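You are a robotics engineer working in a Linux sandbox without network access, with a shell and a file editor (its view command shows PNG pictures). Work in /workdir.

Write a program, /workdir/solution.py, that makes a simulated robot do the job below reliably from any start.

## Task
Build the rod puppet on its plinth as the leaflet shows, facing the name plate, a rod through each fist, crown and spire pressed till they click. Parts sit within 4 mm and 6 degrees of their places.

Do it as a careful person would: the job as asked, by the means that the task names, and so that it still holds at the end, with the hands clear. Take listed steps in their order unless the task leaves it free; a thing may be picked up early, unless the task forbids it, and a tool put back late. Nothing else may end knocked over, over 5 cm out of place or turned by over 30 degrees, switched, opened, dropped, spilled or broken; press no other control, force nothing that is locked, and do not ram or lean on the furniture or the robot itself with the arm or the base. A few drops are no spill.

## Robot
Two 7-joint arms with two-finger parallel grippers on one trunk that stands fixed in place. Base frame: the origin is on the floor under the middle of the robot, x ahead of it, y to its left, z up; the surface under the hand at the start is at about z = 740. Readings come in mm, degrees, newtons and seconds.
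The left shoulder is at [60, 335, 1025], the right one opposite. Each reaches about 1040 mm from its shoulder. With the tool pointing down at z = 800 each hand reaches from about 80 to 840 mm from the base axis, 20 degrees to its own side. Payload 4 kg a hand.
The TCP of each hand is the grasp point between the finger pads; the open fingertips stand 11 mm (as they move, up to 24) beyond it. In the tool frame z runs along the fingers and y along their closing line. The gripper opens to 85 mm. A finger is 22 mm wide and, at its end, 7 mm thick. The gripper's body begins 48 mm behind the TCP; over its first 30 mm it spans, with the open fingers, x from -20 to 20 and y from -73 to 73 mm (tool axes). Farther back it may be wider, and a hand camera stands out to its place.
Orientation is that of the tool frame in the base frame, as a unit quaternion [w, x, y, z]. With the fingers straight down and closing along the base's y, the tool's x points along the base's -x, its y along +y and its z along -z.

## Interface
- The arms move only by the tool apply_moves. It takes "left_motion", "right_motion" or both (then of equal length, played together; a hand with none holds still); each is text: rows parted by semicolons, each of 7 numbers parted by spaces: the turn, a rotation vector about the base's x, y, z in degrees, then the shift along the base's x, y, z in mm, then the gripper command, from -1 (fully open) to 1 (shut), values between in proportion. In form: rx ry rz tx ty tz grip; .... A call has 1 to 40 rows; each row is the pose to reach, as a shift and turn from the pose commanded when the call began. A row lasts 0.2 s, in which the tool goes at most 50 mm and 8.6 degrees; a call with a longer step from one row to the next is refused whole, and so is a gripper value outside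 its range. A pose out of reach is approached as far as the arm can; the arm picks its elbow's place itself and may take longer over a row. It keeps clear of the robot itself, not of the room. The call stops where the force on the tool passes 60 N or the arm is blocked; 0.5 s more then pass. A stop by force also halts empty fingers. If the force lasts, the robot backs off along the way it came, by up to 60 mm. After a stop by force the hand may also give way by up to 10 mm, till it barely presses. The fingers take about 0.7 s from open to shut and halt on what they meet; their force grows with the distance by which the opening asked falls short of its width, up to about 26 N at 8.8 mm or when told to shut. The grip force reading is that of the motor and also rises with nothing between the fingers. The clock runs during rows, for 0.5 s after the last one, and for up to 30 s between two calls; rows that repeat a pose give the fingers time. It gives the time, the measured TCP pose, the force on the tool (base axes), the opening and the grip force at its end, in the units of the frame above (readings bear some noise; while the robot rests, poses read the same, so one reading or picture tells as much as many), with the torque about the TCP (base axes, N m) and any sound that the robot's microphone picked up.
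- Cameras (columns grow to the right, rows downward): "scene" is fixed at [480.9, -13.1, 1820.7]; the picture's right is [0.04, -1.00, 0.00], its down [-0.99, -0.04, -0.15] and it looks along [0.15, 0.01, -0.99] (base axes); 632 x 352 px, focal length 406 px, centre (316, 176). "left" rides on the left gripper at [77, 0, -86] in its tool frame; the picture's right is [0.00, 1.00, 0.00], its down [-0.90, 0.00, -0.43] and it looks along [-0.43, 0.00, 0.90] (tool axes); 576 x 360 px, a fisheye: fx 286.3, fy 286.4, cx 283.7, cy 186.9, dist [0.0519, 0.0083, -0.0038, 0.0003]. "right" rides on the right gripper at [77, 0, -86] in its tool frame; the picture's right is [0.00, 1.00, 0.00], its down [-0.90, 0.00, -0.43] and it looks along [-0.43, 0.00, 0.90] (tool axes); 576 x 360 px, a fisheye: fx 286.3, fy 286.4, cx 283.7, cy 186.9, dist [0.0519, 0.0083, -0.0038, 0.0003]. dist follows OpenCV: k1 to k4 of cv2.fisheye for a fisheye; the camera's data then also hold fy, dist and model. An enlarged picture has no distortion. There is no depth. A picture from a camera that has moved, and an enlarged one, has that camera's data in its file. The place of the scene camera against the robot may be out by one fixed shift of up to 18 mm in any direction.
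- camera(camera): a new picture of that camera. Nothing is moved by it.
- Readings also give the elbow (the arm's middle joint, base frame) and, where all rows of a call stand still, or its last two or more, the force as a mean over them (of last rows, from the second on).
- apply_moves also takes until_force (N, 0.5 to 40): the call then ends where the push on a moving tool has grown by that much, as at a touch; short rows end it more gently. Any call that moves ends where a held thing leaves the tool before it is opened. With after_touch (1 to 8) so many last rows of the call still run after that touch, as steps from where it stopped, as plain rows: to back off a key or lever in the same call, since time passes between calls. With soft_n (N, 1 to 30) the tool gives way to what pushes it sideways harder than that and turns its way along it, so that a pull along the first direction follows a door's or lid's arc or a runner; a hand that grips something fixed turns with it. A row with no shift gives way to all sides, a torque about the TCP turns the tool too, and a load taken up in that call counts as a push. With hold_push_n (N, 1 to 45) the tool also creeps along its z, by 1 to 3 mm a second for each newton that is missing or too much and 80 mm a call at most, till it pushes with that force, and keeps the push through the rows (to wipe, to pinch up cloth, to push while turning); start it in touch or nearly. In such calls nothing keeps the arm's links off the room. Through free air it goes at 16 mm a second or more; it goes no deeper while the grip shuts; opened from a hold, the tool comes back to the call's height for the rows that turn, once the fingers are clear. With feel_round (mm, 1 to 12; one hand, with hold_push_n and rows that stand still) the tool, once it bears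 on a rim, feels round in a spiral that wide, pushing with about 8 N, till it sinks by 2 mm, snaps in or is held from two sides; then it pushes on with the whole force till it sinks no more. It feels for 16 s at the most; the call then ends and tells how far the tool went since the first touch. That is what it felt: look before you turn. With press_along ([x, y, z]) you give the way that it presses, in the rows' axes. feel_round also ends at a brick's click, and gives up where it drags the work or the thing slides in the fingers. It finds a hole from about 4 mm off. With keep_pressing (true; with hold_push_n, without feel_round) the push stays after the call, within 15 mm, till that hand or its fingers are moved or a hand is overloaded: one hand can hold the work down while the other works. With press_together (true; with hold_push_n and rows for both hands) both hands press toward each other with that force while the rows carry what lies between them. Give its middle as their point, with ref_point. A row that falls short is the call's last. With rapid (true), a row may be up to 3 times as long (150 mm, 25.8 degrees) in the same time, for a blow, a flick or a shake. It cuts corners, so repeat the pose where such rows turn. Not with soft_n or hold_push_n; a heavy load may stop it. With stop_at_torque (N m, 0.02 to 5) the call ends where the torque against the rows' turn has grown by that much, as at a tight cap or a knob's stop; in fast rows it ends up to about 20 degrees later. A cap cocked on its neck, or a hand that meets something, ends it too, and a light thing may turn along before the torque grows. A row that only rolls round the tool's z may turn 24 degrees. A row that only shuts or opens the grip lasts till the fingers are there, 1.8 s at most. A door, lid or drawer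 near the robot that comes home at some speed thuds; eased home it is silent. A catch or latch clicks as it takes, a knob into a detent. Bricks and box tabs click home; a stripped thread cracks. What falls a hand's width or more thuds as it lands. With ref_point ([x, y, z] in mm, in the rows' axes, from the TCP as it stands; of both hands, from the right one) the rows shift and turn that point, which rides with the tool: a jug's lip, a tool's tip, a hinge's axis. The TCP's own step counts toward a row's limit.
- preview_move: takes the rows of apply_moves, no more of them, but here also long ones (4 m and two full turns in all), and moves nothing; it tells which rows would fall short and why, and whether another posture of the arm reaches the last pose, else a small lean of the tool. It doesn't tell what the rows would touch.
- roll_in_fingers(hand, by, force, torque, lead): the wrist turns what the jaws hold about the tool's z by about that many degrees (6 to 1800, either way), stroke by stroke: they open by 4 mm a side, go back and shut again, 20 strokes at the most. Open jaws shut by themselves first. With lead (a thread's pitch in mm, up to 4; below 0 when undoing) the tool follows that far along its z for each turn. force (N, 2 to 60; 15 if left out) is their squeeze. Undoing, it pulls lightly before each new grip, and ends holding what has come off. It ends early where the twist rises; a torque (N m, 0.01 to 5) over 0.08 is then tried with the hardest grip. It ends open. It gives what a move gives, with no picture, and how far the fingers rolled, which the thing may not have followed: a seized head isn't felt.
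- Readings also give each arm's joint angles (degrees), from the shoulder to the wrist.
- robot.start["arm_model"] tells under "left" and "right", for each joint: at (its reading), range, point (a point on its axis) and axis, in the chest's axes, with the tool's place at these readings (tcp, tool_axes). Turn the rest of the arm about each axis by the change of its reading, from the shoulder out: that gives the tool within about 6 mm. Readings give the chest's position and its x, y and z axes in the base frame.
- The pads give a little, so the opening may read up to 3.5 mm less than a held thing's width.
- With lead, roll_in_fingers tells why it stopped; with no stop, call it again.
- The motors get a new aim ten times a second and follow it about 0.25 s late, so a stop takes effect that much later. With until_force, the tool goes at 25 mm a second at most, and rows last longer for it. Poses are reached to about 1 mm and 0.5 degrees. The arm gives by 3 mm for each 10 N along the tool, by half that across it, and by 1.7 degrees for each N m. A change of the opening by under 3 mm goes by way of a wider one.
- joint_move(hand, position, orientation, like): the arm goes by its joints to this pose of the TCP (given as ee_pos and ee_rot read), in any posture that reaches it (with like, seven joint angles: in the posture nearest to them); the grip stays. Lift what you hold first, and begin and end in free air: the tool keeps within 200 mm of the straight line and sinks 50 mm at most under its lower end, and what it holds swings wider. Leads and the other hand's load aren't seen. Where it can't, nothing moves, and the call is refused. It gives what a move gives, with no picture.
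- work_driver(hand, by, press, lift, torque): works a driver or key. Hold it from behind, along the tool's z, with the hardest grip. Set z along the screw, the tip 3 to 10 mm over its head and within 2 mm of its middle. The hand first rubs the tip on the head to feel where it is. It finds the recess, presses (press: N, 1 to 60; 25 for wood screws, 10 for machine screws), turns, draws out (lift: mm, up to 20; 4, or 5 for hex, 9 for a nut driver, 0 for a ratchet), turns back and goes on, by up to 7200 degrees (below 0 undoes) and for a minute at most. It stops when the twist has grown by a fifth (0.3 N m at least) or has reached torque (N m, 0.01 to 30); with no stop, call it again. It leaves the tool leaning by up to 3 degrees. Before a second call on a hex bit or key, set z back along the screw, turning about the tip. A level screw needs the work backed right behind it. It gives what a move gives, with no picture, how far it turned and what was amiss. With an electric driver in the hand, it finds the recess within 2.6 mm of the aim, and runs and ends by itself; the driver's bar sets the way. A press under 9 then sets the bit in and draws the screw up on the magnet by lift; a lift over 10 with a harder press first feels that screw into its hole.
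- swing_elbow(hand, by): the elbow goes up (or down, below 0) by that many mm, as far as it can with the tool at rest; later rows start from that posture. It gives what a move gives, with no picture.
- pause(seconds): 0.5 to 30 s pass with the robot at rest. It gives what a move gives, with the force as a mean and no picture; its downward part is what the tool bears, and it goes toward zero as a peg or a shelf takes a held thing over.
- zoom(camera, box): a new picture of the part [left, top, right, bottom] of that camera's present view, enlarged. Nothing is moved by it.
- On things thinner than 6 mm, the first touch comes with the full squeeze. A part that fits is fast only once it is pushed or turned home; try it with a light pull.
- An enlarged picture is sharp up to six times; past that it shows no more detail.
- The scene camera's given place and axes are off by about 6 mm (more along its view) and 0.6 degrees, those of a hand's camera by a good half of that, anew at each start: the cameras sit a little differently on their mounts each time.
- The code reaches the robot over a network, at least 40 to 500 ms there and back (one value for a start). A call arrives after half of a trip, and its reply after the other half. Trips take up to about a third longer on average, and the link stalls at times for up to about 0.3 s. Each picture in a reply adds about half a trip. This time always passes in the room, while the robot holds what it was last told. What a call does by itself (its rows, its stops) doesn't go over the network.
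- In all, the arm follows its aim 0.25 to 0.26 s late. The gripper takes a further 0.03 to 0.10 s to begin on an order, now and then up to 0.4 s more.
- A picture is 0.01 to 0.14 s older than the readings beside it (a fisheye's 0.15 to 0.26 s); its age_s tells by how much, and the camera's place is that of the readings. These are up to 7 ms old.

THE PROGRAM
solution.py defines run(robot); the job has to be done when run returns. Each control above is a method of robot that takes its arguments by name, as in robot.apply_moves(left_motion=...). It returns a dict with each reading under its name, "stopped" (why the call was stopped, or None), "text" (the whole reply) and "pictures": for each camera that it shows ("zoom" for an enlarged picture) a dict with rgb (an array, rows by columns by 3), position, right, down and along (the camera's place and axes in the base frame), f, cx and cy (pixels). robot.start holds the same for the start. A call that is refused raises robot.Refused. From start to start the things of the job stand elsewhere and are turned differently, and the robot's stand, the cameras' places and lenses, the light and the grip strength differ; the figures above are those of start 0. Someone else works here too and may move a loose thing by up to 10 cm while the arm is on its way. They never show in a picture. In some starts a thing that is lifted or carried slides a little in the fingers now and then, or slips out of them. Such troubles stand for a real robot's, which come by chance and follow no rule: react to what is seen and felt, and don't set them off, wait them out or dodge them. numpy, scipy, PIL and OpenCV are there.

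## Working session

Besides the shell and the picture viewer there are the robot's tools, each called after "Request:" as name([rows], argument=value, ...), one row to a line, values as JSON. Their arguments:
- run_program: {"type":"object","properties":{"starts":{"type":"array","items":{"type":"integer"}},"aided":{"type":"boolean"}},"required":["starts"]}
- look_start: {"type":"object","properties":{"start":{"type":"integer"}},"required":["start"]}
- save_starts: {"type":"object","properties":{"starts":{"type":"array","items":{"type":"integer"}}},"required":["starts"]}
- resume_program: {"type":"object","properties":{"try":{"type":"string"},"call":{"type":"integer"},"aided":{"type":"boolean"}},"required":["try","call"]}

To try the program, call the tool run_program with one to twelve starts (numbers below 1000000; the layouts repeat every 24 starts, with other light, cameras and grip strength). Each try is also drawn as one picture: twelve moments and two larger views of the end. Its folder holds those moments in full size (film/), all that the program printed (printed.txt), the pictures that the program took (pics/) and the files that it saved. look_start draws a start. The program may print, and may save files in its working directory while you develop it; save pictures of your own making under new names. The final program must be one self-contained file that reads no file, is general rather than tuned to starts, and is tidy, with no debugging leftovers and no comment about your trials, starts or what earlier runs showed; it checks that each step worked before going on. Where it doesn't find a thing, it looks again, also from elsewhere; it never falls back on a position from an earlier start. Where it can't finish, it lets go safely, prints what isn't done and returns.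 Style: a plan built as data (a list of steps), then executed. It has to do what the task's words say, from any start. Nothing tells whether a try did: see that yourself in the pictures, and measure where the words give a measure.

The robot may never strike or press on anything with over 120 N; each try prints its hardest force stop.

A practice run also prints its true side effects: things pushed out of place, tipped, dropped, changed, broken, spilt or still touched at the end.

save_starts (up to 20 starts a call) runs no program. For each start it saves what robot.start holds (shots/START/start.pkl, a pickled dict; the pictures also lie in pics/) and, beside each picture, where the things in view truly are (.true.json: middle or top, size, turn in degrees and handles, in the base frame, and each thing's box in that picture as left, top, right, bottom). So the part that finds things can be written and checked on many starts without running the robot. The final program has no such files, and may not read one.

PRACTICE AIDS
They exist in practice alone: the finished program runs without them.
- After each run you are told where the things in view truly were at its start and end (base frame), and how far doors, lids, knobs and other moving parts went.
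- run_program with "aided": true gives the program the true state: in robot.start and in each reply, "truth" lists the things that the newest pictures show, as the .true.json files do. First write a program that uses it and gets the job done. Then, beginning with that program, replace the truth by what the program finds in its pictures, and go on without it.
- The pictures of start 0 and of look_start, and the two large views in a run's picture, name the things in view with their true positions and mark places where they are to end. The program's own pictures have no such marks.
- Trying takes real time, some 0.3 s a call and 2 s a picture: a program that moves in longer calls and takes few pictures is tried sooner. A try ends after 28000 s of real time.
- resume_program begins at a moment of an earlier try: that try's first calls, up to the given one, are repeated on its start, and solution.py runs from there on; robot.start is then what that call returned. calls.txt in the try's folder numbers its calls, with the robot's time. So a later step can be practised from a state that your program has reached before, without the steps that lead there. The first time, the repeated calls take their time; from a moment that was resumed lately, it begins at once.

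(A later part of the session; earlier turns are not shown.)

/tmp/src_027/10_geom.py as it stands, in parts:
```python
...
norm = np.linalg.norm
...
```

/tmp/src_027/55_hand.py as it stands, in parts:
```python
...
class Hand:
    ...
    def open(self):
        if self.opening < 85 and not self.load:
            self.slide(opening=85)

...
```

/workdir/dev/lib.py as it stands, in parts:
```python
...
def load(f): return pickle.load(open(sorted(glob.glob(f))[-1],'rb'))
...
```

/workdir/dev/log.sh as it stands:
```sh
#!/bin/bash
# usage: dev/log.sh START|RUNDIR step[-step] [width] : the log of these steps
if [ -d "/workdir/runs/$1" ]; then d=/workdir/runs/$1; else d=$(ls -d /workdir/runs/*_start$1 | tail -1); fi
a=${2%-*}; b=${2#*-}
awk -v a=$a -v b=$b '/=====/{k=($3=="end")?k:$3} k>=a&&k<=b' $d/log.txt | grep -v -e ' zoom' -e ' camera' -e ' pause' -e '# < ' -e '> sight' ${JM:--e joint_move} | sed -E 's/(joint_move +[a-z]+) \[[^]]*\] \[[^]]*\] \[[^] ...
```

Request:
run_program(starts=[127,133,136,138,140,141,142], aided=true)

```text
start 127: the program ran to its end; ended at 1779 s after 972 calls; force stops 0; side effects: none; picture: runs/027_start127/film.png
truly, at the start (base frame, mm): puppet plinth middle [691.0, -47.0, 755.0], turned -94.0 degrees; centre rod middle [758.0, 164.0, 872.0], turned -106.0 degrees; carved skirt middle [537.0, 94.0, 787.0], turned 115.0 degrees; carved belt middle [545.0, 289.0, 747.0], turned 169.0 degrees; painted torso middle [732.0, 322.0, 790.0], turned -106.0 degrees; gilt back wing middle [800.0, 308.0, 799.0], turned -106.0 degrees; gilt collar middle [596.0, 344.0, 746.0], turned 21.0 degrees; white-faced head middle [688.0, 225.0, 793.0], turned -106.0 degrees; upper arm middle [715.0, -450.0, 795.0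], turned -109.0 degrees; forearm middle [690.0, -289.0, 776.0], turned -109.0 degrees; hand rod middle [777.0, -318.0, 860.0], turned -109.0 degrees; upper arm middle [607.0, -472.0, 766.0], turned 158.0 degrees; forearm middle [671.0, -346.0, 776.0], turned -108.0 degrees; hand rod middle [756.0, -380.0, 860.0], turned -109.0 degrees; gilt crown middle [590.0, -192.0, 760.0], turned -82.0 degrees; crown spire middle [470.0, -213.0, 756.0], turned 60.0 degrees
truly, at the end (base frame, mm): puppet plinth middle [690.0, -47.0, 755.0], turned -94.0 degrees; centre rod middle [705.0, -48.0, 857.0], turned -128.0 degrees; carved skirt middle [705.0, -47.0, 817.0], turned 130.0 degrees; carved belt middle [705.0, -48.0, 872.0], turned 147.0 degrees; painted torso middle [715.0, -48.0, 909.0], turned -93.0 degrees; gilt back wing middle [734.0, -49.0, 958.0], turned -93.0 degrees; gilt collar middle [704.0, -47.0, 944.0], turned 155.0 degrees; white-faced head middle [700.0, -47.0, 983.0], turned -96.0 degrees; upper arm middle [708.0, 2.0, 915.0], turned 86.0 degrees; forearm middle [672.0, -116.0, 897.0], turned -93.0 degrees; hand rod middle [649.0, -116.0, 848.0], turned -94.0 degrees; upper arm middle [702.0, -97.0, 915.0], turned -93.0 degrees; forearm middle [681.0, 25.0, 898.0], turned -94.0 degrees; hand rod middle [659.0, 27.0, 848.0], turned -50.0 degrees; gilt crown middle [704.0, -47.0, 1025.0], turned -16.0 degrees; crown spire middle [704.0, -47.0, 1052.0], turned 153.0 degrees
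right upper arm: the left hand finds no clear way
The puppet is built.

start 133: the program ran to its end; ended at 2037 s after 925 calls; force stops 0; side effects: none; picture: runs/027_start133/film.png
truly, at the start (base frame, mm): puppet plinth middle [714.0, -76.0, 755.0], turned -118.0 degrees; centre rod middle [782.0, 136.0, 872.0], turned -124.0 degrees; carved skirt middle [596.0, 35.0, 787.0], turned 46.0 degrees; carved belt middle [641.0, 331.0, 747.0], turned 29.0 degrees; painted torso middle [805.0, 295.0, 790.0], turned -124.0 degrees; gilt back wing middle [866.0, 261.0, 799.0], turned -124.0 degrees; gilt collar middle [587.0, 147.0, 746.0], turned -7.0 degrees; white-faced head middle [735.0, 216.0, 793.0], turned -124.0 degrees; upper arm middle [712.0, -380.0, 795.0], turned -96.0 degrees; forearm middle [652.0, -228.0, 776.0], turned -96.0 degrees; hand rod middle [743.0, -237.0, 860.0], turned -96.0 degrees; upper arm middle [574.0, -339.0, 760.0], turned 89.0 degrees; forearm middle [646.0, -288.0, 776.0], turned -96.0 degrees; hand rod middle [737.0, -302.0, 860.0], turned -96.0 degrees; gilt crown middle [500.0, -134.0, 760.0], turned 48.0 degrees; crown spire middle [444.0, -285.0, 756.0], turned -45.0 degrees
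truly, at the end (base frame, mm): puppet plinth middle [714.0, -76.0, 755.0], turned -118.0 degrees; centre rod middle [727.0, -82.0, 857.0], turned -149.0 degrees; carved skirt middle [727.0, -83.0, 817.0], turned 34.0 degrees; carved belt middle [727.0, -82.0, 872.0], turned 28.0 degrees; painted torso middle [736.0, -86.0, 909.0], turned -115.0 degrees; gilt back wing middle [754.0, -94.0, 958.0], turned -115.0 degrees; gilt collar middle [726.0, -82.0, 944.0], turned 94.0 degrees; white-faced head middle [734.0, 217.0, 793.0], turned -124.0 degrees; upper arm middle [705.0, -127.0, 915.0], turned -115.0 degrees; forearm middle [652.0, -228.0, 776.0], turned -96.0 degrees; hand rod middle [742.0, -238.0, 860.0], turned -96.0 degrees; upper arm middle [833.0, -329.0, 748.0], turned -7.0 degrees; forearm middle [646.0, -288.0, 776.0], turned -96.0 degrees; hand rod middle [736.0, -302.0, 860.0], turned -96.0 degrees; gilt crown middle [500.0, -134.0, 760.0], turned 48.0 degrees; crown spire middle [444.0, -285.0, 756.0], turned -45.0 degrees
right upper arm: the right upper arm can't be made out in the fingers
right upper arm: the right upper arm can't be made out in the fingers
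right upper arm: the right upper arm can't be made out in the fingers
right upper arm: the right upper arm can't be made out in the fingers
right upper arm: the torso can't be made out
right upper arm: the right upper arm slipped out of the fingers
right upper arm: the right upper arm can't be made out in the fingers
Stopped, as the right upper arm couldn't be fitted.
Not done: torso, right upper arm, left forearm, right forearm, left hand rod, right hand rod, head, crown, spire

start 136: the program ran to its end; ended at 1855 s after 943 calls; force stops 0; side effects: none; picture: runs/027_start136/film.png
truly, at the start (base frame, mm): puppet plinth middle [702.0, -124.0, 755.0], turned -99.0 degrees; centre rod middle [803.0, 50.0, 872.0], turned -105.0 degrees; carved skirt middle [577.0, 63.0, 787.0], turned -84.0 degrees; carved belt middle [585.0, 239.0, 747.0], turned -111.0 degrees; painted torso middle [774.0, 208.0, 790.0], turned -105.0 degrees; gilt back wing middle [842.0, 195.0, 799.0], turned -105.0 degrees; gilt collar middle [677.0, 256.0, 746.0], turned 115.0 degrees; white-faced head middle [732.0, 111.0, 793.0], turned -105.0 degrees; upper arm middle [666.0, -513.0, 768.0], turned -51.0 degrees; forearm middle [636.0, -352.0, 776.0], turned -106.0 degrees; hand rod middle [724.0, -377.0, 860.0], turned -106.0 degrees; upper arm middle [591.0, -490.0, 795.0], turned -106.0 degrees; forearm middle [619.0, -410.0, 776.0], turned -106.0 degrees; hand rod middle [705.0, -440.0, 860.0], turned -106.0 degrees; gilt crown middle [517.0, -10.0, 760.0], turned 149.0 degrees; crown spire middle [471.0, -256.0, 756.0], turned 163.0 degrees
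truly, at the end (base frame, mm): puppet plinth middle [702.0, -124.0, 755.0], turned -99.0 degrees; centre rod middle [716.0, -126.0, 857.0], turned -133.0 degrees; carved skirt middle [716.0, -126.0, 817.0], turned -116.0 degrees; carved belt middle [716.0, -125.0, 872.0], turned -140.0 degrees; painted torso middle [726.0, -127.0, 909.0], turned -100.0 degrees; gilt back wing middle [745.0, -131.0, 958.0], turned -100.0 degrees; gilt collar middle [716.0, -125.0, 944.0], turned 158.0 degrees; white-faced head middle [712.0, -124.0, 983.0], turned -100.0 degrees; upper arm middle [725.0, -77.0, 915.0], turned 80.0 degrees; forearm middle [676.0, -191.0, 898.0], turned -100.0 degrees; hand rod middle [678.0, -47.0, 848.0], turned -69.0 degrees; upper arm middle [708.0, -175.0, 915.0], turned -100.0 degrees; forearm middle [701.0, -51.0, 897.0], turned -100.0 degrees; hand rod middle [654.0, -187.0, 848.0], turned -84.0 degrees; gilt crown middle [716.0, -125.0, 1025.0], turned -118.0 degrees; crown spire middle [716.0, -125.0, 1052.0], turned -91.0 degrees
right upper arm: the fingers have no room at the right upper arm
The puppet is built.

start 138: the program ran to its end; ended at 1987 s after 1046 calls; force stops 0; side effects: none; picture: runs/027_start138/film.png
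truly, at the start (base frame, mm): puppet plinth middle [695.0, -54.0, 755.0], turned -111.0 degrees; centre rod middle [746.0, 160.0, 872.0], turned -113.0 degrees; carved skirt middle [504.0, -122.0, 787.0], turned -75.0 degrees; carved belt middle [628.0, 101.0, 747.0], turned -138.0 degrees; painted torso middle [739.0, 320.0, 790.0], turned -113.0 degrees; gilt back wing middle [805.0, 298.0, 799.0], turned -113.0 degrees; gilt collar middle [647.0, 401.0, 746.0], turned 2.0 degrees; white-faced head middle [684.0, 229.0, 793.0], turned -113.0 degrees; upper arm middle [710.0, -400.0, 795.0], turned -114.0 degrees; forearm middle [700.0, -238.0, 776.0], turned -114.0 degrees; hand rod middle [784.0, -274.0, 860.0], turned -114.0 degrees; upper arm middle [619.0, -383.0, 768.0], turned 125.0 degrees; forearm middle [676.0, -293.0, 776.0], turned -114.0 degrees; hand rod middle [758.0, -334.0, 860.0], turned -114.0 degrees; gilt crown middle [514.0, -251.0, 760.0], turned 84.0 degrees; crown spire middle [498.0, -384.0, 756.0], turned -155.0 degrees
truly, at the end (base frame, mm): puppet plinth middle [695.0, -54.0, 755.0], turned -111.0 degrees; centre rod middle [708.0, -58.0, 857.0], turned -144.0 degrees; carved skirt middle [708.0, -58.0, 817.0], turned -39.0 degrees; carved belt middle [708.0, -58.0, 872.0], turned -147.0 degrees; painted torso middle [717.0, -62.0, 909.0], turned -112.0 degrees; gilt back wing middle [735.0, -68.0, 958.0], turned -112.0 degrees; gilt collar middle [707.0, -57.0, 944.0], turned -69.0 degrees; white-faced head middle [703.0, -55.0, 983.0], turned -112.0 degrees; upper arm middle [689.0, -104.0, 915.0], turned -112.0 degrees; forearm middle [655.0, -113.0, 898.0], turned -112.0 degrees; hand rod middle [687.0, 27.0, 848.0],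 turned -111.0 degrees; upper arm middle [726.0, -12.0, 915.0], turned 68.0 degrees; forearm middle [707.0, 18.0, 897.0], turned -112.0 degrees; hand rod middle [635.0, -107.0, 848.0], turned -91.0 degrees; gilt crown middle [707.0, -57.0, 1025.0], turned 26.0 degrees; crown spire middle [707.0, -57.0, 1052.0], turned -87.0 degrees
crown: the crown can't be made out
crown: the crown can't be made out
crown: the crown can't be made out
crown: the crown can't be made out
crown: the crown has turned in the fingers
The puppet is built.

start 140: the program ran to its end; ended at 1650 s after 918 calls; force stops 0; side effects: none; picture: runs/027_start140/film.png
truly, at the start (base frame, mm): puppet plinth middle [709.0, -65.0, 755.0], turned -98.0 degrees; centre rod middle [887.0, 165.0, 872.0], turned -73.0 degrees; carved skirt middle [580.0, 104.0, 787.0], turned -146.0 degrees; carved belt middle [549.0, 9.0, 747.0], turned -168.0 degrees; painted torso middle [779.0, 284.0, 790.0], turned -73.0 degrees; gilt back wing middle [844.0, 309.0, 799.0], turned -73.0 degrees; gilt collar middle [525.0, 160.0, 746.0], turned -60.0 degrees; white-faced head middle [795.0, 179.0, 793.0], turned -73.0 degrees; upper arm middle [729.0, -416.0, 795.0], turned -91.0 degrees; forearm middle [657.0, -270.0, 776.0], turned -91.0 degrees; hand rod middle [748.0, -271.0, 860.0], turned -91.0 degrees; upper arm middle [565.0, -433.0, 748.0], turned -36.0 degrees; forearm middle [656.0, -330.0, 776.0], turned -91.0 degrees; hand rod middle [747.0, -336.0, 860.0], turned -91.0 degrees; gilt crown middle [475.0, -212.0, 760.0], turned 148.0 degrees; crown spire middle [513.0, -148.0, 756.0], turned 43.0 degrees
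truly, at the end (base frame, mm): puppet plinth middle [709.0, -65.0, 755.0], turned -98.0 degrees; centre rod middle [723.0, -67.0, 857.0], turned -86.0 degrees; carved skirt middle [723.0, -67.0, 817.0], turned 176.0 degrees; carved belt middle [724.0, -67.0, 872.0], turned 160.0 degrees; painted torso middle [735.0, -69.0, 909.0], turned -99.0 degrees; gilt back wing middle [753.0, -72.0, 958.0], turned -99.0 degrees; gilt collar middle [724.0, -67.0, 944.0], turned 39.0 degrees; white-faced head middle [720.0, -67.0, 983.0], turned -99.0 degrees; upper arm middle [717.0, -116.0, 916.0], turned -99.0 degrees; forearm middle [708.0, 7.0, 897.0], turned -99.0 degrees; hand rod middle [686.0, 11.0, 848.0], turned -53.0 degrees; upper arm middle [732.0, -18.0, 915.0], turned 81.0 degrees; forearm middle [749.0, -138.0, 778.0], turned 158.0 degrees; hand rod middle [664.0, -136.0, 848.0], turned -66.0 degrees; gilt crown middle [724.0, -67.0, 1025.0], turned -179.0 degrees; crown spire middle [724.0, -67.0, 1052.0], turned 69.0 degrees
left forearm: the seat of the left forearm isn't ready for it
left forearm: the seat of the left forearm isn't ready for it
left forearm: the seat of the left forearm isn't ready for it
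left forearm: the seat of the left forearm isn't ready for it
left forearm: the seat of the left forearm isn't ready for it
left forearm: the seat of the left forearm isn't ready for it
left forearm: the seat of the left forearm isn't ready for it
Stopped, as the left forearm couldn't be fitted.
Not done: left forearm

start 141: the program ran to its end; ended at 2266 s after 1051 calls; force stops 0; side effects: none; picture: runs/027_start141/film.png
truly, at the start (base frame, mm): puppet plinth middle [702.0, -53.0, 755.0], turned -99.0 degrees; centre rod middle [857.0, 151.0, 872.0], turned -69.0 degrees; carved skirt middle [583.0, 145.0, 787.0], turned -149.0 degrees; carved belt middle [589.0, 287.0, 747.0], turned -135.0 degrees; painted torso middle [740.0, 261.0, 790.0], turned -69.0 degrees; gilt back wing middle [803.0, 291.0, 799.0], turned -69.0 degrees; gilt collar middle [691.0, 387.0, 746.0], turned 179.0 degrees; white-faced head middle [765.0, 158.0, 793.0], turned -69.0 degrees; upper arm middle [641.0, -454.0, 767.0], turned -5.0 degrees; forearm middle [693.0, -274.0, 776.0], turned -119.0 degrees; hand rod middle [772.0, -319.0, 860.0], turned -119.0 degrees; upper arm middle [617.0, -398.0, 795.0], turned -119.0 degrees; forearm middle [663.0, -327.0, 776.0], turned -119.0 degrees; hand rod middle [740.0, -375.0, 860.0], turned -119.0 degrees; gilt crown middle [505.0, -28.0, 760.0], turned 116.0 degrees; crown spire middle [487.0, -188.0, 756.0], turned 14.0 degrees
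truly, at the end (base frame, mm): puppet plinth middle [702.0, -53.0, 755.0], turned -99.0 degrees; centre rod middle [715.0, -55.0, 857.0], turned -43.0 degrees; carved skirt middle [716.0, -55.0, 817.0], turned 169.0 degrees; carved belt middle [716.0, -55.0, 872.0], turned -166.0 degrees; painted torso middle [726.0, -56.0, 909.0], turned -99.0 degrees; gilt back wing middle [745.0, -59.0, 958.0], turned -99.0 degrees; gilt collar middle [715.0, -55.0, 944.0], turned -129.0 degrees; white-faced head middle [711.0, -55.0, 983.0], turned -96.0 degrees; upper arm middle [723.0, -6.0, 915.0], turned 81.0 degrees; forearm middle [677.0, -121.0, 897.0], turned -98.0 degrees; hand rod middle [656.0, -117.0, 849.0], turned -99.0 degrees; upper arm middle [709.0, -104.0, 915.0], turned -99.0 degrees; forearm middle [698.0, 19.0, 898.0], turned -99.0 degrees; hand rod middle [678.0, 24.0, 848.0], turned -99.0 degrees; gilt crown middle [715.0, -55.0, 1025.0], turned 118.0 degrees; crown spire middle [715.0, -55.0, 1052.0], turned 70.0 degrees
right upper arm: the torso can't be made out
The puppet is built.

start 142: the program ran to its end; ended at 2598 s after 1208 calls; force stops 0; side effects: none; picture: runs/027_start142/film.png
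truly, at the start (base frame, mm): puppet plinth middle [702.0, -124.0, 755.0], turned -99.0 degrees; centre rod middle [771.0, 48.0, 872.0], turned -120.0 degrees; carved skirt middle [547.0, 83.0, 787.0], turned -90.0 degrees; carved belt middle [603.0, 172.0, 747.0], turned -143.0 degrees; painted torso middle [784.0, 208.0, 790.0], turned -120.0 degrees; gilt back wing middle [846.0, 178.0, 799.0], turned -120.0 degrees; gilt collar middle [658.0, 241.0, 746.0], turned -61.0 degrees; white-faced head middle [718.0, 125.0, 793.0], turned -120.0 degrees; upper arm middle [708.0, -487.0, 760.0], turned -134.0 degrees; forearm middle [673.0, -321.0, 776.0], turned -125.0 degrees; hand rod middle [747.0, -373.0, 860.0], turned -125.0 degrees; upper arm middle [585.0, -436.0, 795.0], turned -125.0 degrees; forearm middle [638.0, -370.0, 776.0], turned -125.0 degrees; hand rod middle [710.0, -426.0, 860.0], turned -125.0 degrees; gilt crown middle [489.0, -321.0, 760.0], turned 176.0 degrees; crown spire middle [557.0, -250.0, 756.0], turned 140.0 degrees
truly, at the end (base frame, mm): puppet plinth middle [704.0, -117.0, 755.0], turned -101.0 degrees; carved skirt middle [717.0, -119.0, 817.0], turned -136.0 degrees; carved belt middle [718.0, -119.0, 872.0], turned -179.0 degrees; painted torso middle [728.0, -120.0, 909.0], turned -98.0 degrees; gilt back wing middle [747.0, -123.0, 958.0], turned -97.0 degrees; gilt collar middle [718.0, -119.0, 944.0], turned 11.0 degrees; white-faced head middle [714.0, -118.0, 983.0], turned -98.0 degrees; upper arm middle [725.0, -69.0, 915.0], turned 82.0 degrees; forearm middle [700.0, -45.0, 897.0], turned -98.0 degrees; hand rod middle [681.0, -40.0, 849.0], turned -86.0 degrees; upper arm middle [711.0, -168.0, 915.0],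 turned -98.0 degrees; forearm middle [680.0, -185.0, 898.0], turned -98.0 degrees; hand rod middle [658.0, -180.0, 848.0], turned -71.0 degrees; gilt crown middle [718.0, -119.0, 1025.0], turned 157.0 degrees; crown spire middle [718.0, -119.0, 1052.0], turned 158.0 degrees; limb board middle [648.0, -407.0, 776.0], turned -125.0 degrees
wing: the wing doesn't go into the torso
right upper arm: the right upper arm isn't where it was
crown: the crown slipped out of the fingers
crown: the crown wasn't found
The puppet is built.
```

```bash
cd /workdir; for s in 127 133 136 138 140 141 142; do grep "=====" runs/027_start$s/log.txt | tail -1; done; dev/log.sh 133 7 150 | grep -v -E "^[0-9]+ [0-9]+s mv" | cut -c1-150 | head -150
```

```text
   # ===== end call 972 sim 1779 real 1883 cpu 340 mem 465
   # ===== end call 925 sim 2036 real 2039 cpu 413 mem 468
   # ===== end call 943 sim 1855 real 1971 cpu 336 mem 466
   # ===== end call 1046 sim 1987 real 2061 cpu 382 mem 454
   # ===== end call 918 sim 1649 real 1833 cpu 302 mem 467
   # ===== end call 1051 sim 2266 real 2286 cpu 422 mem 475
   # ===== end call 1208 sim 2597 real 2489 cpu 503 mem 463
===== 7 right upper arm call 575 sim 1303 real 1364 cpu 302 mem 468
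> pickings right upper arm
> watch right
look 45: right upper arm m=0.90 L=582 d=[-1.3 0 1.4] r=[-2.2 -2.3 -0.8] E=[-0.8 0.3 0.5] yaw+1 tilt 123/123
grasp at [57 -14 -38] z=[-0.87 0.5 -0 ] y=[0 -0 1] w=15.0; world z=[0.26 -0.87 -0.42]
> grip left right upper arm
> hand_over left
look 46: right upper arm m=0.64 L=482 d=[-1.5 -0.7 -0 ] r=[-2.8 1.5 -1.3] E=[-1.8 -1.2 -1.2] yaw-1 tilt 89/90
grasp at [8 0 3] z=[1 0 0] y=[0 -1 0] w=15.6; world z=[0.1 0.95 -0.31]
> grip right right upper arm
> hand_over right
SLID [0.3 -3.4 2.7] 5 deg
look 47: right upper arm m=0.43 L=237 d=[0 0 0] r=[0 0 0] E=[-0.8 -3.6 0.5] yaw+2 tilt 122/121
!! hand_over Trouble the right upper arm can't be made out in the fingers
> recover
> hand_over right
look 48: right upper arm m=0.44 L=246 d=[0 0 0] r=[0 0 0] E=[-0 -3.4 1.2] yaw+2 tilt 122/121
!! hand_over Trouble the right upper arm can't be made out in the fingers
> recover
> hand_over right
SLID [0 0.2 -0.3] 1 deg
look 49: right upper arm m=0.44 L=257 d=[0 0 0] r=[0 0 0] E=[-0 -3.9 0.9] yaw+1 tilt 122/121
!! hand_over Trouble the right upper arm can't be made out in the fingers
> recover
> hand_over right
look 50: right upper arm m=0.43 L=246 d=[0 0 0] r=[0 0 0] E=[-0.7 -3.3 0.6] yaw+1 tilt 122/121
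!! hand_over Trouble the right upper arm can't be made out in the fingers
> recover
> hand_over right
look 51: right upper arm m=0.72 L=302 d=[-2.1 3.5 -1.8] r=[-0.3 2.1 0.7] E=[-2.4 0.6 0.5] yaw0 tilt 100/100
grasp at [58 13 -38] z=[-0.5 -0.87 0 ] y=[0 0 1] w=15.0; world z=[-0.34 -0.93 0.13]
> grip left right upper arm
> fit_part right upper arm left
> watch right
> enter right upper arm left torso
look 52: right upper arm m=0.82 L=722 d=[-1.5 0.3 2 ] r=[-0.4 0.1 0.5] E=[-1.3 0 -0.4] yaw+1 tilt 0/0
look 52: torso m=0.82 L=630 d=[-3.6 2.7 -0.5] r=[0.2 -0.4 0.3] E=[-2.7 1 0.1] yaw0 tilt 0/0
look 52: plinth m=0.93 L=1229 d=[-3.1 1.8 -0.8] r=[0 0.2 -0 ] E=[-2.5 1.1 -0.1] yaw+0 tilt 0/0
doubt 0.36
look 53: right upper arm m=0.79 L=687 d=[-0.1 -0.1 0.5] r=[-0.1 -0.1 -0.4] E=[-1 0 -0.4] yaw0 tilt 0/0
look 53: torso m=0.83 L=502 d=[-0.2 0.6 -0.2] r=[-0.2 -0.1 0.1] E=[-2 0.6 -0.4] yaw0 tilt 0/0
doubt 0.45
> watch right
look 54: right upper arm m=0.79 L=1468 d=[0 -0.2 0.1] r=[0.3 0.3 -0.4] E=[-1.1 -0.3 -0.2] yaw-1 tilt 0/0
look 54: torso m=0.65 L=921 d=[1.5 0.8 -1.4] r=[1.8 1.1 5.2] E=[0.1 0.9 -1.6] yaw+5 tilt 2/0
doubt 0.23
SLID [-0.4 0.2 1.5] 0 deg
look 55: right upper arm m=0.79 L=598 d=[-0 -0.3 -0.5] r=[0.7 0.5 -0.5] E=[-1.5 0.4 1 ] yaw-1 tilt 3/2
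look 55: torso m=0.78 L=349 d=[0.8 1.9 0.8] r=[-1.8 -0.1 -2.4] E=[0.7 0.8 0.1] yaw+2 tilt 1/0
look 55: plinth m=0.95 L=709 d=[-0.4 0.4 0.9] r=[-0.1 0.2 -0.1] E=[-2.7 1 0.6] yaw0 tilt 1/0
doubt 0.48
SLID [0.4 -0.1 0.3] 1 deg
look 56: right upper arm m=0.76 L=690 d=[-0.1 -0.9 -0.3] r=[0.4 0.2 -0.4] E=[-1.7 -0.4 0.8] yaw-1 tilt 1/0
look 56: torso m=0.74 L=437 d=[1.6 0.1 -0.4] r=[0.1 -0.2 0.5] E=[1.1 0.3 -0.1] yaw+1 tilt 1/0
doubt 0.48
> watch right
look 57: right upper arm m=0.81 L=1390 d=[0.1 -0.7 -0.3] r=[0.3 0.1 0.1] E=[-1.6 -1.1 0.5] yaw-1 tilt 1/0
look 57: torso m=0.59 L=966 d=[-0.7 -1.3 -1.2] r=[2.4 0.8 5.3] E=[-0.6 -1.3 -1 ] yaw+7 tilt 3/0
doubt 0.24
look 58: right upper arm m=0.85 L=612 d=[0.1 0.3 0.1] r=[0.2 -0.6 0.2] E=[-1.4 -1.4 1.4] yaw0 tilt 3/2
look 58: torso m=0.69 L=480 d=[-2.3 -1 -1.1] r=[-0.5 -0.3 -4.3] E=[-1.4 -1.7 -1.6] yaw+2 tilt 2/0
doubt 0.44
look 59: right upper arm m=0.84 L=682 d=[-0.1 -0.2 -0.2] r=[0.4 0 0.9] E=[-1.3 -1.1 0.9] yaw+0 tilt 3/2
look 59: torso m=0.68 L=525 d=[0.8 -4.5 -3.2] r=[-0.8 -0.2 -1.1] E=[1 -5.7 -3.7] yaw+1 tilt 2/0
look 59: plinth m=0.74 L=558 d=[0.6 -2.6 -2.8] r=[-0 -0.3 0.2] E=[-1.5 -1.9 -2.8] yaw+0 tilt 0/0
doubt 0.55
look 60: right upper arm m=0.82 L=661 d=[0.1 0.7 -0.3] r=[-0.4 0.3 -0.5] E=[-1.2 -0.5 0.4] yaw+0 tilt 1/1
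look 60: torso m=0.71 L=469 d=[-0.1 -0.6 -0.5] r=[-0 0.4 -0.3] E=[-0.1 -4.1 -3.6] yaw+1 tilt 2/0
look 60: plinth m=0.80 L=653 d=[-0.8 1.2 0.5] r=[0.1 -0.1 0.1] E=[-2.3 -0.7 -2.3] yaw+0 tilt 0/0
doubt 0.50
> watch right
look 61: right upper arm m=0.69 L=1272 d=[0.1 0.5 -0.5] r=[-0.3 0.4 -0.5] E=[-1.2 -0 -0.1] yaw0 tilt 1/1
look 61: torso m=0.57 L=928 d=[0.8 2.2 -0.5] r=[0.5 1 5.9] E=[0.1 -0.3 -3.2] yaw+7 tilt 3/0
doubt 0.20
look 62: right upper arm m=0.78 L=721 d=[0.2 0.7 -0 ] r=[-0.5 -0.3 0.1] E=[-1.1 0.1 0.1] yaw0 tilt 3/2
look 62: torso m=0.64 L=392 d=[1.5 2 -1 ] r=[2.2 1.8 4.1] E=[2.2 0.2 -3.9] yaw+11 tilt 6/0
look 62: plinth m=0.98 L=687 d=[-0.5 1.1 1.4] r=[-0.1 0.2 -0.1] E=[-2 -0 -0.9] yaw+0 tilt 0/0
doubt 0.70
look 63: right upper arm m=0.82 L=731 d=[-0.6 -0.1 0.1] r=[-0.2 -0.3 -0 ] E=[-1.8 -0.3 0.4] yaw0 tilt 5/5
look 63: torso m=0.61 L=421 d=[2.1 2.5 -0.7] r=[-0.7 -0.1 -0.9] E=[3.9 1.8 -2.8] yaw+10 tilt 5/0
doubt 0.52
look 64: right upper arm m=0.79 L=717 d=[-0.2 0.2 -0.1] r=[0.2 -0.2 -0.2] E=[-2 0.1 0.5] yaw-1 tilt 5/5
look 64: torso m=0.60 L=395 d=[1.5 1.9 -0.7] r=[-0.6 0.6 -0.7] E=[3 1.5 -2.2] yaw+9 tilt 5/0
doubt 0.56
> watch right
look 65: right upper arm m=0.80 L=1254 d=[0.1 -0.2 0.1] r=[-0 -0.4 0.6] E=[-1.9 -0.1 0.7] yaw+0 tilt 5/5
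look 65: torso m=0.51 L=839 d=[-0.7 -0.3 -1.3] r=[1.2 -0.2 3.8] E=[1.2 -0.1 -2.6] yaw+13 tilt 6/0
doubt 0.26
look 66: right upper arm m=0.81 L=528 d=[0.2 -0.3 0.3] r=[1.5 0 0.6] E=[-1.2 -0 1.1] yaw+0 tilt 7/6
look 66: torso m=0.45 L=322 d=[0 0 0] r=[0 0 0] E=[2.1 0.4 -1.3] yaw+12 tilt 6/0
look 66: plinth m=0.76 L=713 d=[1.3 -1.6 -1.6] r=[0.1 -0.1 0.1] E=[-1.3 -1.1 -1.6] yaw0 tilt 0/0
!! sight Lost the torso can't be made out
> recover
surveyed; missing: ['right upper arm']
!! recover Lost the right upper arm slipped out of the fingers
> recover
look 67: torso m=0.67 L=3074 d=[0.4 0.4 -0.4] r=[0.1 -0.6 3.1] E=[2 2.8 0.9] yaw+15 tilt 5/0
look 68: wing m=0.78 L=1170 d=[0.1 -0.2 -0.1] r=[0.1 0.1 -0.2] E=[-0.8 0.7 0.8] yaw+0 tilt 1/0
look 69: left upper arm m=0.88 L=1261 d=[0 -0.1 0.3] r=[-0 0.3 -0.3] E=[-1.2 1 0.9] yaw0 tilt 3/3
surveyed; missing: []
> pickings right upper arm
> watch right
look 70: right upper arm m=0.84 L=530 d=[0.4 -0.7 1 ] r=[0.3 -1.6 0.1] E=[-1.4 0.8 1.3] yaw+0 tilt 90/90
grasp at [8 22 3] z=[-0.11 -0.88 0.47] y=[-0.97 -0.02 -0.25] w=31.2; world z=[0.43 -0.22 -0.88]
> grip left right upper arm
> hand_over left
look 71: right upper arm m=0.76 L=477 d=[-0.3 0.3 -0.3] r=[5.1 -0.6 -0 ] E=[-1.1 1.1 -0.3] yaw0 tilt 140/139
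grasp at [40 0 -42] z=[0.71 0 0.71] y=[0 1 0] w=17.0; world z=[-0.04 0.1 -0.99]
> grip right right upper arm
> hand_over right
look 72: right upper arm m=0.41 L=406 d=[0 0 0] r=[0 0 0] E=[-0.2 0.1 -2.1] yaw-19 tilt 85/89
!! hand_over Trouble the right upper arm can't be made out in the fingers
> set_down right
===== end call 925 sim 2036 real 2039 cpu 413 mem 468
```

```bash
cd /workdir; cat dev/v.py; python3 dev/v.py 027_start133 54 after
```

```text
# usage: v.py RUN LOOK [before|after] [views]   draws a recorded look
from lib import *
def cams_of(run):
    return scene_cams(run)[0]
def draw(run,n,which='after',pick=None,size=400,out='dev/t.png',cols=4,names=None):
    run=run if '/' in run else (f'runs/{run}' if '_' in run else rundir(run))
    cams={k:Cam0(k) for k in('left','right')}
    for c in cams.values(): c.colour_table=np.full((64,64,64),1023,np.uint16)
    V,B,d=get_look(run,n,cams)
    if which=='after':
        for k,T in d.get('after',{}).items(): B[k].pose=T
    bodies=[B[k] for k in names or d.get('after',{})] if which!='none' else []
    ims=[]
    for v in (V if pick is None else [V[i] for i in pick]):
        v.rgb=(255*(v.rgb/255.)**.7).astype('u1')
        im=overlay(v,bodies,[b for b in B.values() if b not in bodies]);k=size/max(im.shape[:2]);im=cv2.resize(im,None,fx=k,fy=k,interpolation=cv2.INTER_AREA)
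        if v.pose[2,1]>0: im=im[::-1,::-1]
        c=np.zeros((size,size,3),'u1');c[:im.shape[0],:im.shape[1]]=im;cv2.putText(c,v.camera.name,(4,14),0,.5,(255,0,255));ims.append(c)
    cols=min(cols,len(ims));ims+=[ims[0]*0]*(-len(ims)%cols)
    cv2.imwrite(out,np.vstack([np.hstack(ims[i:i+cols]) for i in range(0,len(ims),cols)])[...,::-1])
if __name__=='__main__':
    a=sys.argv;draw(a[1],int(a[2]),a[3] if len(a)>3 else 'after',[int(i) for i in a[4].split(',')] if len(a)>4 else None,size=int(a[5]) if len(a)>5 else 340)
```

View /workdir/dev/t.png

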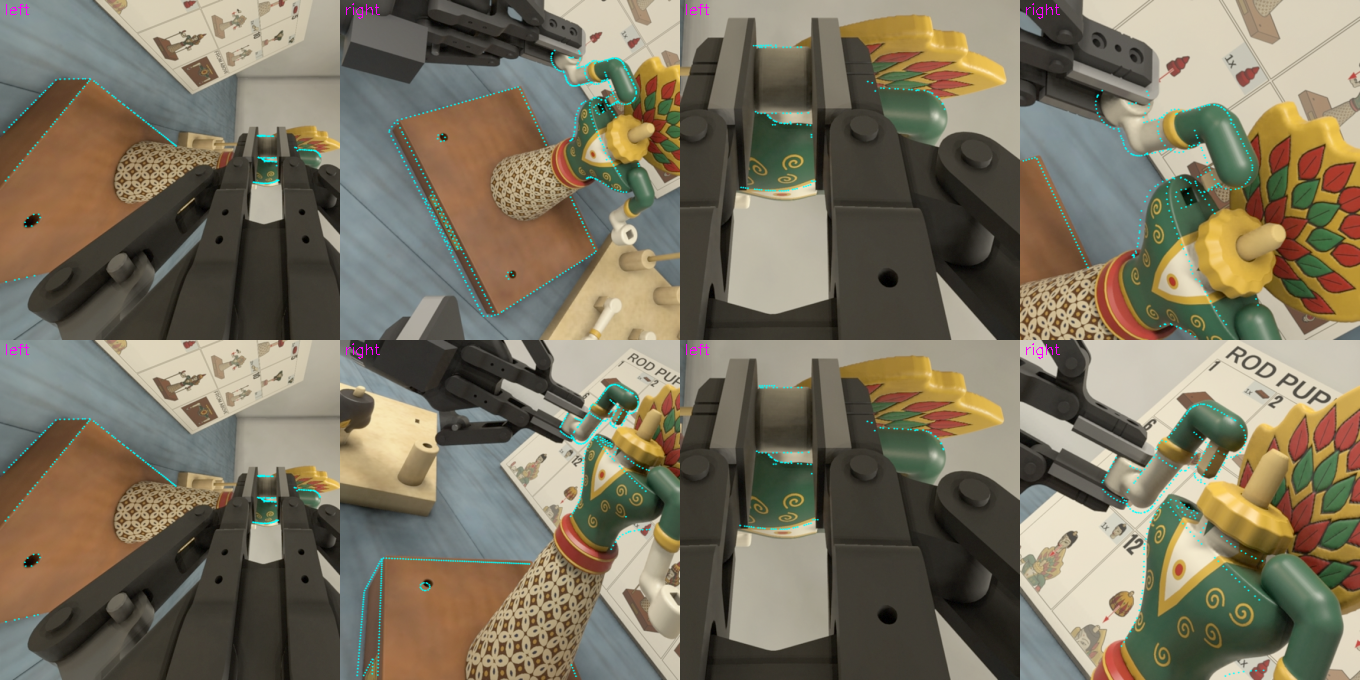

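```bash
cd /workdir; dev/log.sh 141 7 130 | grep -v -E "^[0-9]+ [0-9]+s mv|plinth m=|doubt" | grep -E "torso|grasp|!!|> (enter|rec|hand_o)" | head -40; echo; dev/log.sh 142 4 150 | grep -v -E "plinth m=0.9|doubt" | grep -E "look|grasp|!!|> |TOUCH|stopped|SLID" | head -90
```

```text
grasp at [47 21 -38] z=[0.06 -1 0 ] y=[0 -0 1] w=15.0; world z=[0.2 -0.06 -0.98]
> enter right upper arm right torso
look 36: torso m=0.47 L=42 d=[-0.4 0.1 1.5] r=[-0.1 -0.1 -0.2] E=[1.3 -0.2 0.9] yaw-1 tilt 0/0
!! sight Lost the torso can't be made out
> recover
look 37: torso m=0.75 L=3285 d=[0.2 -0.1 -0.1] r=[0.1 0.6 0.3] E=[-0.4 0.4 1.9] yaw-1 tilt 0/0
> enter right upper arm right torso
look 40: torso m=0.83 L=575 d=[0.5 -0.8 0.1] r=[-0.2 -0.6 0.3] E=[0.9 -0.4 2.2] yaw0 tilt 0/0
look 41: torso m=0.87 L=531 d=[0.5 -1.4 -0.5] r=[-0.1 0.1 -0 ] E=[1.1 -0.7 1.7] yaw0 tilt 0/0
look 42: torso m=0.78 L=1039 d=[-0.4 -0.6 -0.1] r=[0.1 0.1 -0 ] E=[1 -0.4 1.3] yaw0 tilt 0/0
look 43: torso m=0.69 L=573 d=[-0.8 -0.3 -0.7] r=[0.8 -0.4 1.6] E=[0.7 -0.2 0.8] yaw+1 tilt 1/0
look 44: torso m=0.80 L=645 d=[-0.6 0.6 -0.1] r=[-0.4 -0 -1.9] E=[0.9 -0.7 1 ] yaw+0 tilt 1/0

> pickings wing
> watch left
look 17: wing m=0.78 L=714 d=[-0.6 -0.7 0.3] r=[0.6 0.1 0.2] E=[-0.1 -1.2 0.6] yaw+0 tilt 1/0
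grasp at [44 0 56] z=[-0.71 -0 -0.71] y=[0 1 -0] w=8.0; world z=[0.35 0.62 -0.7 ]
> grip right wing
273 635s mv R 6r 0.6 0.1 0.2 8.6 14 -18 0.6 -> [811.1,113.7,844.9] [0.7,0.8,-0.3] 18 
274 638s mv R 8r 0 0 0 11.3 19.8 -22.4 0.6 5 -> [821.8,133.1,822.3] [0.4,0.3,-0.7] 18 
275 640s mv R 6r 0 0 0 2.9 5.3 -5.8 0.6 5 -> [825.1,138.8,816] [-0.3,-0.1,-0.1] 18 
276 642s mv R 2r 0 0 0 0 0 0 1 -> [825.1,138.8,816.8] [0.6,1,0.1] 7.6 
277 645s mv R 12r 0 0 0 0 0 65 1 -> [824.5,138.5,882.1] [0.9,-0.8,-0.3] 7.6 
> fit_part wing right
> watch left
> enter wing right torso
look 18: wing m=0.68 L=1140 d=[-0.5 0.9 1.1] r=[0.5 0.8 0.6] E=[-0.7 0.2 2 ] yaw+1 tilt 1/1
look 18: torso m=0.86 L=1343 d=[-0.6 0.9 1.6] r=[0.2 -0.1 -0.8] E=[-0.5 0.3 1.3] yaw-1 tilt 0/0
look 18: plinth m=0.87 L=1173 d=[-0.8 -0.1 0.7] r=[0.2 -0.1 -0.1] E=[-1 0 0.4] yaw0 tilt 0/0
287 668s mv R 10r -0.4 -1.5 -1.4 -2.6 -0.5 -25.4 1 2.5 -> [736.8,-173.9,1002.4] [-0.3,-0.1,-1] 7.6 
look 19: wing m=0.73 L=1073 d=[0.8 -0.6 -0.1] r=[-1.3 -0.8 -1.2] E=[-0.2 -0.8 1.3] yaw+1 tilt 2/2
look 19: torso m=0.87 L=1501 d=[0.8 1.6 0.7] r=[-0.2 -0.2 0.4] E=[-0.2 0.3 1.2] yaw-1 tilt 0/0
293 675s mv R 4r 1.2 1.1 1.6 0.9 0.5 -7.8 1 2.5 -> [737.6,-173.6,993.8] [0.3,-0.2,0.5] 7.6 
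look 20: wing m=0.72 L=1028 d=[-0.1 0.2 0 ] r=[0.2 0.1 -0.1] E=[-0.1 0.3 1.9] yaw+0 tilt 0/0
look 20: torso m=0.87 L=1410 d=[0.9 1.9 0.9] r=[0.2 0.2 -0.1] E=[-0.2 0.8 1.6] yaw-1 tilt 0/0
299 682s mv R 2r -0.1 0 0 0.4 0.1 0.7 1 2.5 -> [738.6,-173.2,994.6] [0.3,0.8,-0.4] 7.6 
300 684s mv R 4r -0.1 0 0 -0.2 -0.1 -2.9 1 2.5 -> [738.4,-173.1,991.4] [0.4,-0.8,-0.3] 7.6 
302 689s mv R 16r -0.1 0 0 -0.1 -0.1 -7.8 1 2.5 -> [738,-173.6,984.3] [-0.3,-0.3,-0.7] 7.6 
SLID [0.1 -0.5 1 ] 1 deg
look 21: wing m=0.65 L=955 d=[-0.9 1.4 -1.3] r=[0.6 1 1 ] E=[-0.5 1 1 ] yaw+1 tilt 1/0
look 21: torso m=0.88 L=1475 d=[0.4 1.6 0.5] r=[-0.2 0 0.4] E=[-0.4 0.4 1.5] yaw-1 tilt 0/0
308 704s mv R 7r -1.4 -0.9 -0.7 -0.1 -0.2 12 1 -> [737.8,-173.7,995.4] [0.8,-0.6,-1.2] 7.6 
SLID [1.2 0.4 2.2] 2 deg
look 22: wing m=0.67 L=1057 d=[-0.2 0.5 -0.9] r=[-0.4 0.1 0.6] E=[-0.3 1.3 2.2] yaw+0 tilt 2/2
look 22: torso m=0.89 L=1492 d=[0.2 1.7 1 ] r=[-0.2 -0.4 -0.4] E=[-0.3 0.3 1.8] yaw+0 tilt 1/0
> watch left
look 23: wing m=0.70 L=1982 d=[0.2 -1.8 -0.5] r=[1.5 -0.7 -0.7] E=[0.2 -0.5 1.9] yaw0 tilt 2/2
look 23: torso m=0.87 L=3121 d=[0.5 1.2 0.4] r=[0.1 0.4 0 ] E=[-0.3 0.4 1.8] yaw+0 tilt 0/0
321 733s mv R 2r 0.9 1.5 0.3 -0.1 0.7 -0.4 1 2.5 -> [737.9,-173.1,995] [0.6,-0.4,0.1] 7.6 
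322 735s mv R 4r -0.3 -0.1 0 0 0 -2.9 1 2.5 -> [738.1,-173.1,992.8] [-0.1,-0.5,-0.2] 7.6 
324 741s mv R 17r -0.3 -0.1 0 -0.1 0 -8.2 1 2.5 -> [737.8,-172.8,984.3] [-0.3,-0.3,-0.4] 7.6 
SLID [-1.2 -0.3 0.2] 2 deg
look 24: wing m=0.64 L=865 d=[0.2 -0.8 0.8] r=[-0.3 -0.1 -0.5] E=[-0.7 -1.6 2.8] yaw+0 tilt 2/1
look 24: torso m=0.86 L=1545 d=[-0.4 0.6 0.2] r=[0 0.3 -0.3] E=[-0.2 0.2 1.5] yaw0 tilt 0/0
330 754s mv R 6r 0.4 -1.4 -0.6 -0.4 0.8 9.3 1 -> [737.4,-171.9,993.9] [0.3,-0.2,-0.9] 7.6 
SLID [0.6 -0.6 0.5] 1 deg
look 25: wing m=0.66 L=907 d=[-0.9 -0.9 1 ] r=[1.1 1 -0.1] E=[-1.8 -3.2 3.9] yaw-1 tilt 1/1
look 25: torso m=0.86 L=1586 d=[0.6 0.3 1.1] r=[0.2 -0.2 0.3] E=[-0.1 0.1 2.3] yaw+0 tilt 0/0
look 25: plinth m=0.73 L=1439 d=[-0.3 0.1 1.3] r=[-0 0 -0.2] E=[-1.3 0.2 2.5] yaw-1 tilt 1/0
336 767s mv R 3r -0.9 0 0.7 1.8 1.2 -0.1 1 2.5 -> [739,-170.9,992.9] [-0.1,-0.7,-0.1] 7.6 
337 769s mv R 5r -0.2 -0.1 0.1 1.5 0 -2.6 1 2.5 -> [740.4,-171,991.1] [0.6,-0.1,0.7] 7.6 
339 772s mv R 16r 0.3 0.2 0.3 0.1 0.1 -8.2 1 2.5 -> [740.8,-170.9,990.6] [-0.3,-0.4,1.4] 7.6 TOUCH 5
341 775s mv R 3r 0.3 0.2 0.3 0.1 0.1 3 1 -> [741.3,-170.7,993.1] [-0.7,-0.4,-0.1] 7.6 
SLID [0.9 0.6 0.5] 1 deg
look 26: wing m=0.68 L=929 d=[-0.1 0.3 -0.8] r=[0.3 -0 0.4] E=[0 -2.1 3.9] yaw0 tilt 1/2
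look 26: torso m=0.86 L=1551 d=[1.2 0.1 0.2] r=[-0.5 0.1 0.1] E=[0 0 2.6] yaw+0 tilt 0/0
347 789s mv R 4r 0.1 0.3 -0.8 -2.6 -0.5 7.9 1 2.5 -> [737.8,-171.2,1001.2] [-0.1,0.5,0.2] 7.6 
look 27: wing m=0.71 L=923 d=[-0.2 0.2 -0.7] r=[0.3 -0.1 -0.1] E=[-0.7 -1.5 3.5] yaw0 tilt 1/2
look 27: torso m=0.88 L=1591 d=[0.2 -0.2 -0.7] r=[0.4 -0 -0 ] E=[-0.3 0 2.1] yaw+0 tilt 0/0
353 796s mv R 5r 0.2 0.3 0.4 0.2 -0.8 -6.9 1 2.5 -> [738.3,-172.1,994.7] [0,-0.4,0.4] 7.6 
354 798s mv R 5r -0.2 0.1 -0.1 -1.4 0.1 -3.2 1 2.5 -> [736.8,-171.8,990.8] [-0.2,0,-0.1] 7.6 
356 804s mv R 16r 0 -0.3 -0.2 0 -0.1 -7.7 1 2.5 -> [737.1,-171.6,983.5] [0.1,-0.1,0] 7.6 
SLID [-0.4 4.2 -5.5] 1 deg
look 28: wing m=0.62 L=811 d=[-0.1 0.6 0.8] r=[1.3 0.3 -0.5] E=[-1 3.2 -1.1] yaw+0 tilt 1/1
look 28: torso m=0.83 L=1579 d=[0.1 0.6 -2.2] r=[0.3 -0.3 1.2] E=[-0.7 0.8 0.3] yaw-1 tilt 0/0
look 28: plinth m=0.79 L=1441 d=[0.1 0.1 -1.4] r=[0.2 -0.1 0.2] E=[-1 0.2 1.1] yaw-1 tilt 0/0
362 815s mv R 9r -1 -1 1.1 1.3 -4 14.5 1 -> [738.1,-175.8,998.2] [-0.1,-0.5,0.6] 7.6 
SLID [0.7 -5.2 6.4] 2 deg
look 29: wing m=0.69 L=969 d=[-1 0.1 0.1] r=[-0 1.6 -0.2] E=[-1 -1.7 5 ] yaw0 tilt 2/3
look 29: torso m=0.86 L=1667 d=[1.1 -0.1 0.7] r=[-0.1 -0 -2.2] E=[-0 -0.1 1.9] yaw+0 tilt 0/0
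look 29: plinth m=0.77 L=1469 d=[-0 -0.2 1.2] r=[0.1 -0.2 -0.1] E=[-1 -0 2.3] yaw-1 tilt 0/0
368 826s mv R 3r 2.1 -0.6 -1.5 -0.1 3.4 0.5 1 2.5 -> [738.5,-172.8,998.3] [-0.1,0.1,-0.4] 7.6 
look 30: wing m=0.70 L=949 d=[0.4 -0 -0.6] r=[0 -0.7 0.2] E=[-1.2 -2.4 4.9] yaw-1 tilt 1/2
look 30: torso m=0.86 L=1631 d=[1.7 0.3 -0.2] r=[-0.4 0.1 0.1] E=[0.1 -0.6 2.2] yaw+0 tilt 0/0
374 833s mv R 4r -0.3 0.9 -0.3 -0.1 0.4 -5.5 1 2.5 -> [737.9,-172.7,992.7] [-0.1,0,-0.3] 7.6 
375 835s mv R 5r -0.3 -0.1 0 0.2 1.6 -2.9 1 2.5 -> [737.5,-170.3,990.2] [-0.1,-0.7,0.5] 7.6 
377 838s mv R 16r 0.2 0.2 0 0.4 -0.3 -8.1 1 2.5 -> [738.6,-170.5,989.7] [1.1,-0.1,0.1] 7.6 TOUCH 5
379 841s mv R 3r 0 0.2 0 0.3 -0.3 3.4 1 -> [739,-171.3,993.2] [0.4,-0.5,0.1] 7.6 
SLID [0.6 -0.1 -0.3] 1 deg
look 31: wing m=0.65 L=920 d=[-1.2 -1.1 0.1] r=[0.8 1.1 0.6] E=[-1.2 -3.2 4.2] yaw+1 tilt 1/2
look 31: torso m=0.85 L=1627 d=[1.6 0.5 -0.9] r=[-0.1 -0.1 0 ] E=[-0.1 -0.4 1.8] yaw-1 tilt 0/0
385 851s mv R 2r -1 0.1 -0.5 -0.5 0.7 0.5 1 2.5 -> [738,-170.3,993.9] [0,0,0.3] 7.6 
386 853s mv R 5r -0.4 -0.2 0.1 0.1 -1.5 -3.2 1 2.5 -> [739.2,-171.6,990.8] [0.6,-0.2,1.3] 7.6 
388 857s mv R 16r 0.1 -0.3 0.1 -0.5 -0.1 -8.1 1 2.5 -> [738.7,-171.4,990.3] [0.4,0.2,1.2] 7.6 TOUCH 7
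390 860s mv R 3r 0.1 -0.2 0.1 -0.6 -0.1 2.9 1 -> [737.4,-172.6,993.5] [-0.5,-0.2,0] 7.6 
!! enter Trouble the wing doesn't go into the torso
391 863s mv R 8r 0 0 0 0 0 33.8 1 10 -> [737.7,-172.2,1026.1] [-0.9,-0.5,-0.3] 7.6 
> recover
> fit_part wing right
> watch left
> enter wing right torso
look 32: wing m=0.73 L=986 d=[1.8 2.7 -1.8] r=[-1 -1.3 -0.4] E=[-0.5 -0.8 2.6] yaw+0 tilt 2/2
look 32: torso m=0.86 L=1422 d=[0.6 -0.1 -0.1] r=[-0.2 0.4 -0.1] E=[0.1 0.5 2 ] yaw-1 tilt 0/0
```

```bash
cd /workdir; cat > dev/track.py <<'E'
# usage: track.py RUN NAME : the true poses of a thing over the looks, where they change
import pickle,glob,sys,numpy as np
last=None
for f in sorted(glob.glob(f'runs/{sys.argv[1]}/looks/*.pkl')):
    d=pickle.load(open(f,'rb'))
    xs=[x for x in d['truth'] or [] if sys.argv[2] in x['name']]
    s=[(np.round(x['centre'],1).tolist(),x['yaw'],x['tilt']) for x in xs]
    if s and (last is None or len(s)!=len(last) or any(np.linalg.norm(np.subtract(a[0],b[0]))>float(sys.argv[3] if len(sys.argv)>3 else 1) or abs(a[1]-b[1])>1 for a,b in zip(s,last))):
        print(f[-7:-4],s);last=s
E
python3 dev/track.py 027_start142 plinth; grep -n "=====" runs/027_start142/log.txt | cut -c1-60
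```

```text
001 [([702.0, -124.0, 755.0], -99.0, 0)]
054 [([704.0, -117.0, 755.0], -101.0, 0)]
1:   # ===== 0 centre rod  call 0 sim 0 real 0 cpu 1 mem 90
155:   # ===== 1 skirt  call 129 sim 337 real 390 cpu 89 mem
224:   # ===== 2 belt  call 174 sim 436 real 473 cpu 106 mem
293:   # ===== 3 torso  call 220 sim 527 real 547 cpu 115 me
359:   # ===== 4 wing  call 262 sim 612 real 614 cpu 123 mem
727:   # ===== 5 collar  call 481 sim 1022 real 1143 cpu 236
810:   # ===== 6 left upper arm  call 539 sim 1162 real 1257
886:   # ===== 7 right upper arm  call 586 sim 1251 real 133
1103:   # ===== 8 left forearm  call 747 sim 1616 real 1656 
1182:   # ===== 9 right forearm  call 798 sim 1712 real 1751
1258:   # ===== 10 left hand rod  call 845 sim 1798 real 184
1341:   # ===== 11 right hand rod  call 899 sim 1914 real 19
1424:   # ===== 12 head  call 953 sim 2022 real 2056 cpu 406
1493:   # ===== 13 crown  call 997 sim 2109 real 2130 cpu 41
1691:   # ===== 14 spire  call 1138 sim 2428 real 2371 cpu 4
1798:   # ===== 14 spire  call 1205 sim 2572 real 2482 cpu 5
1802:   # ===== end call 1208 sim 2597 real 2489 cpu 503 mem
```

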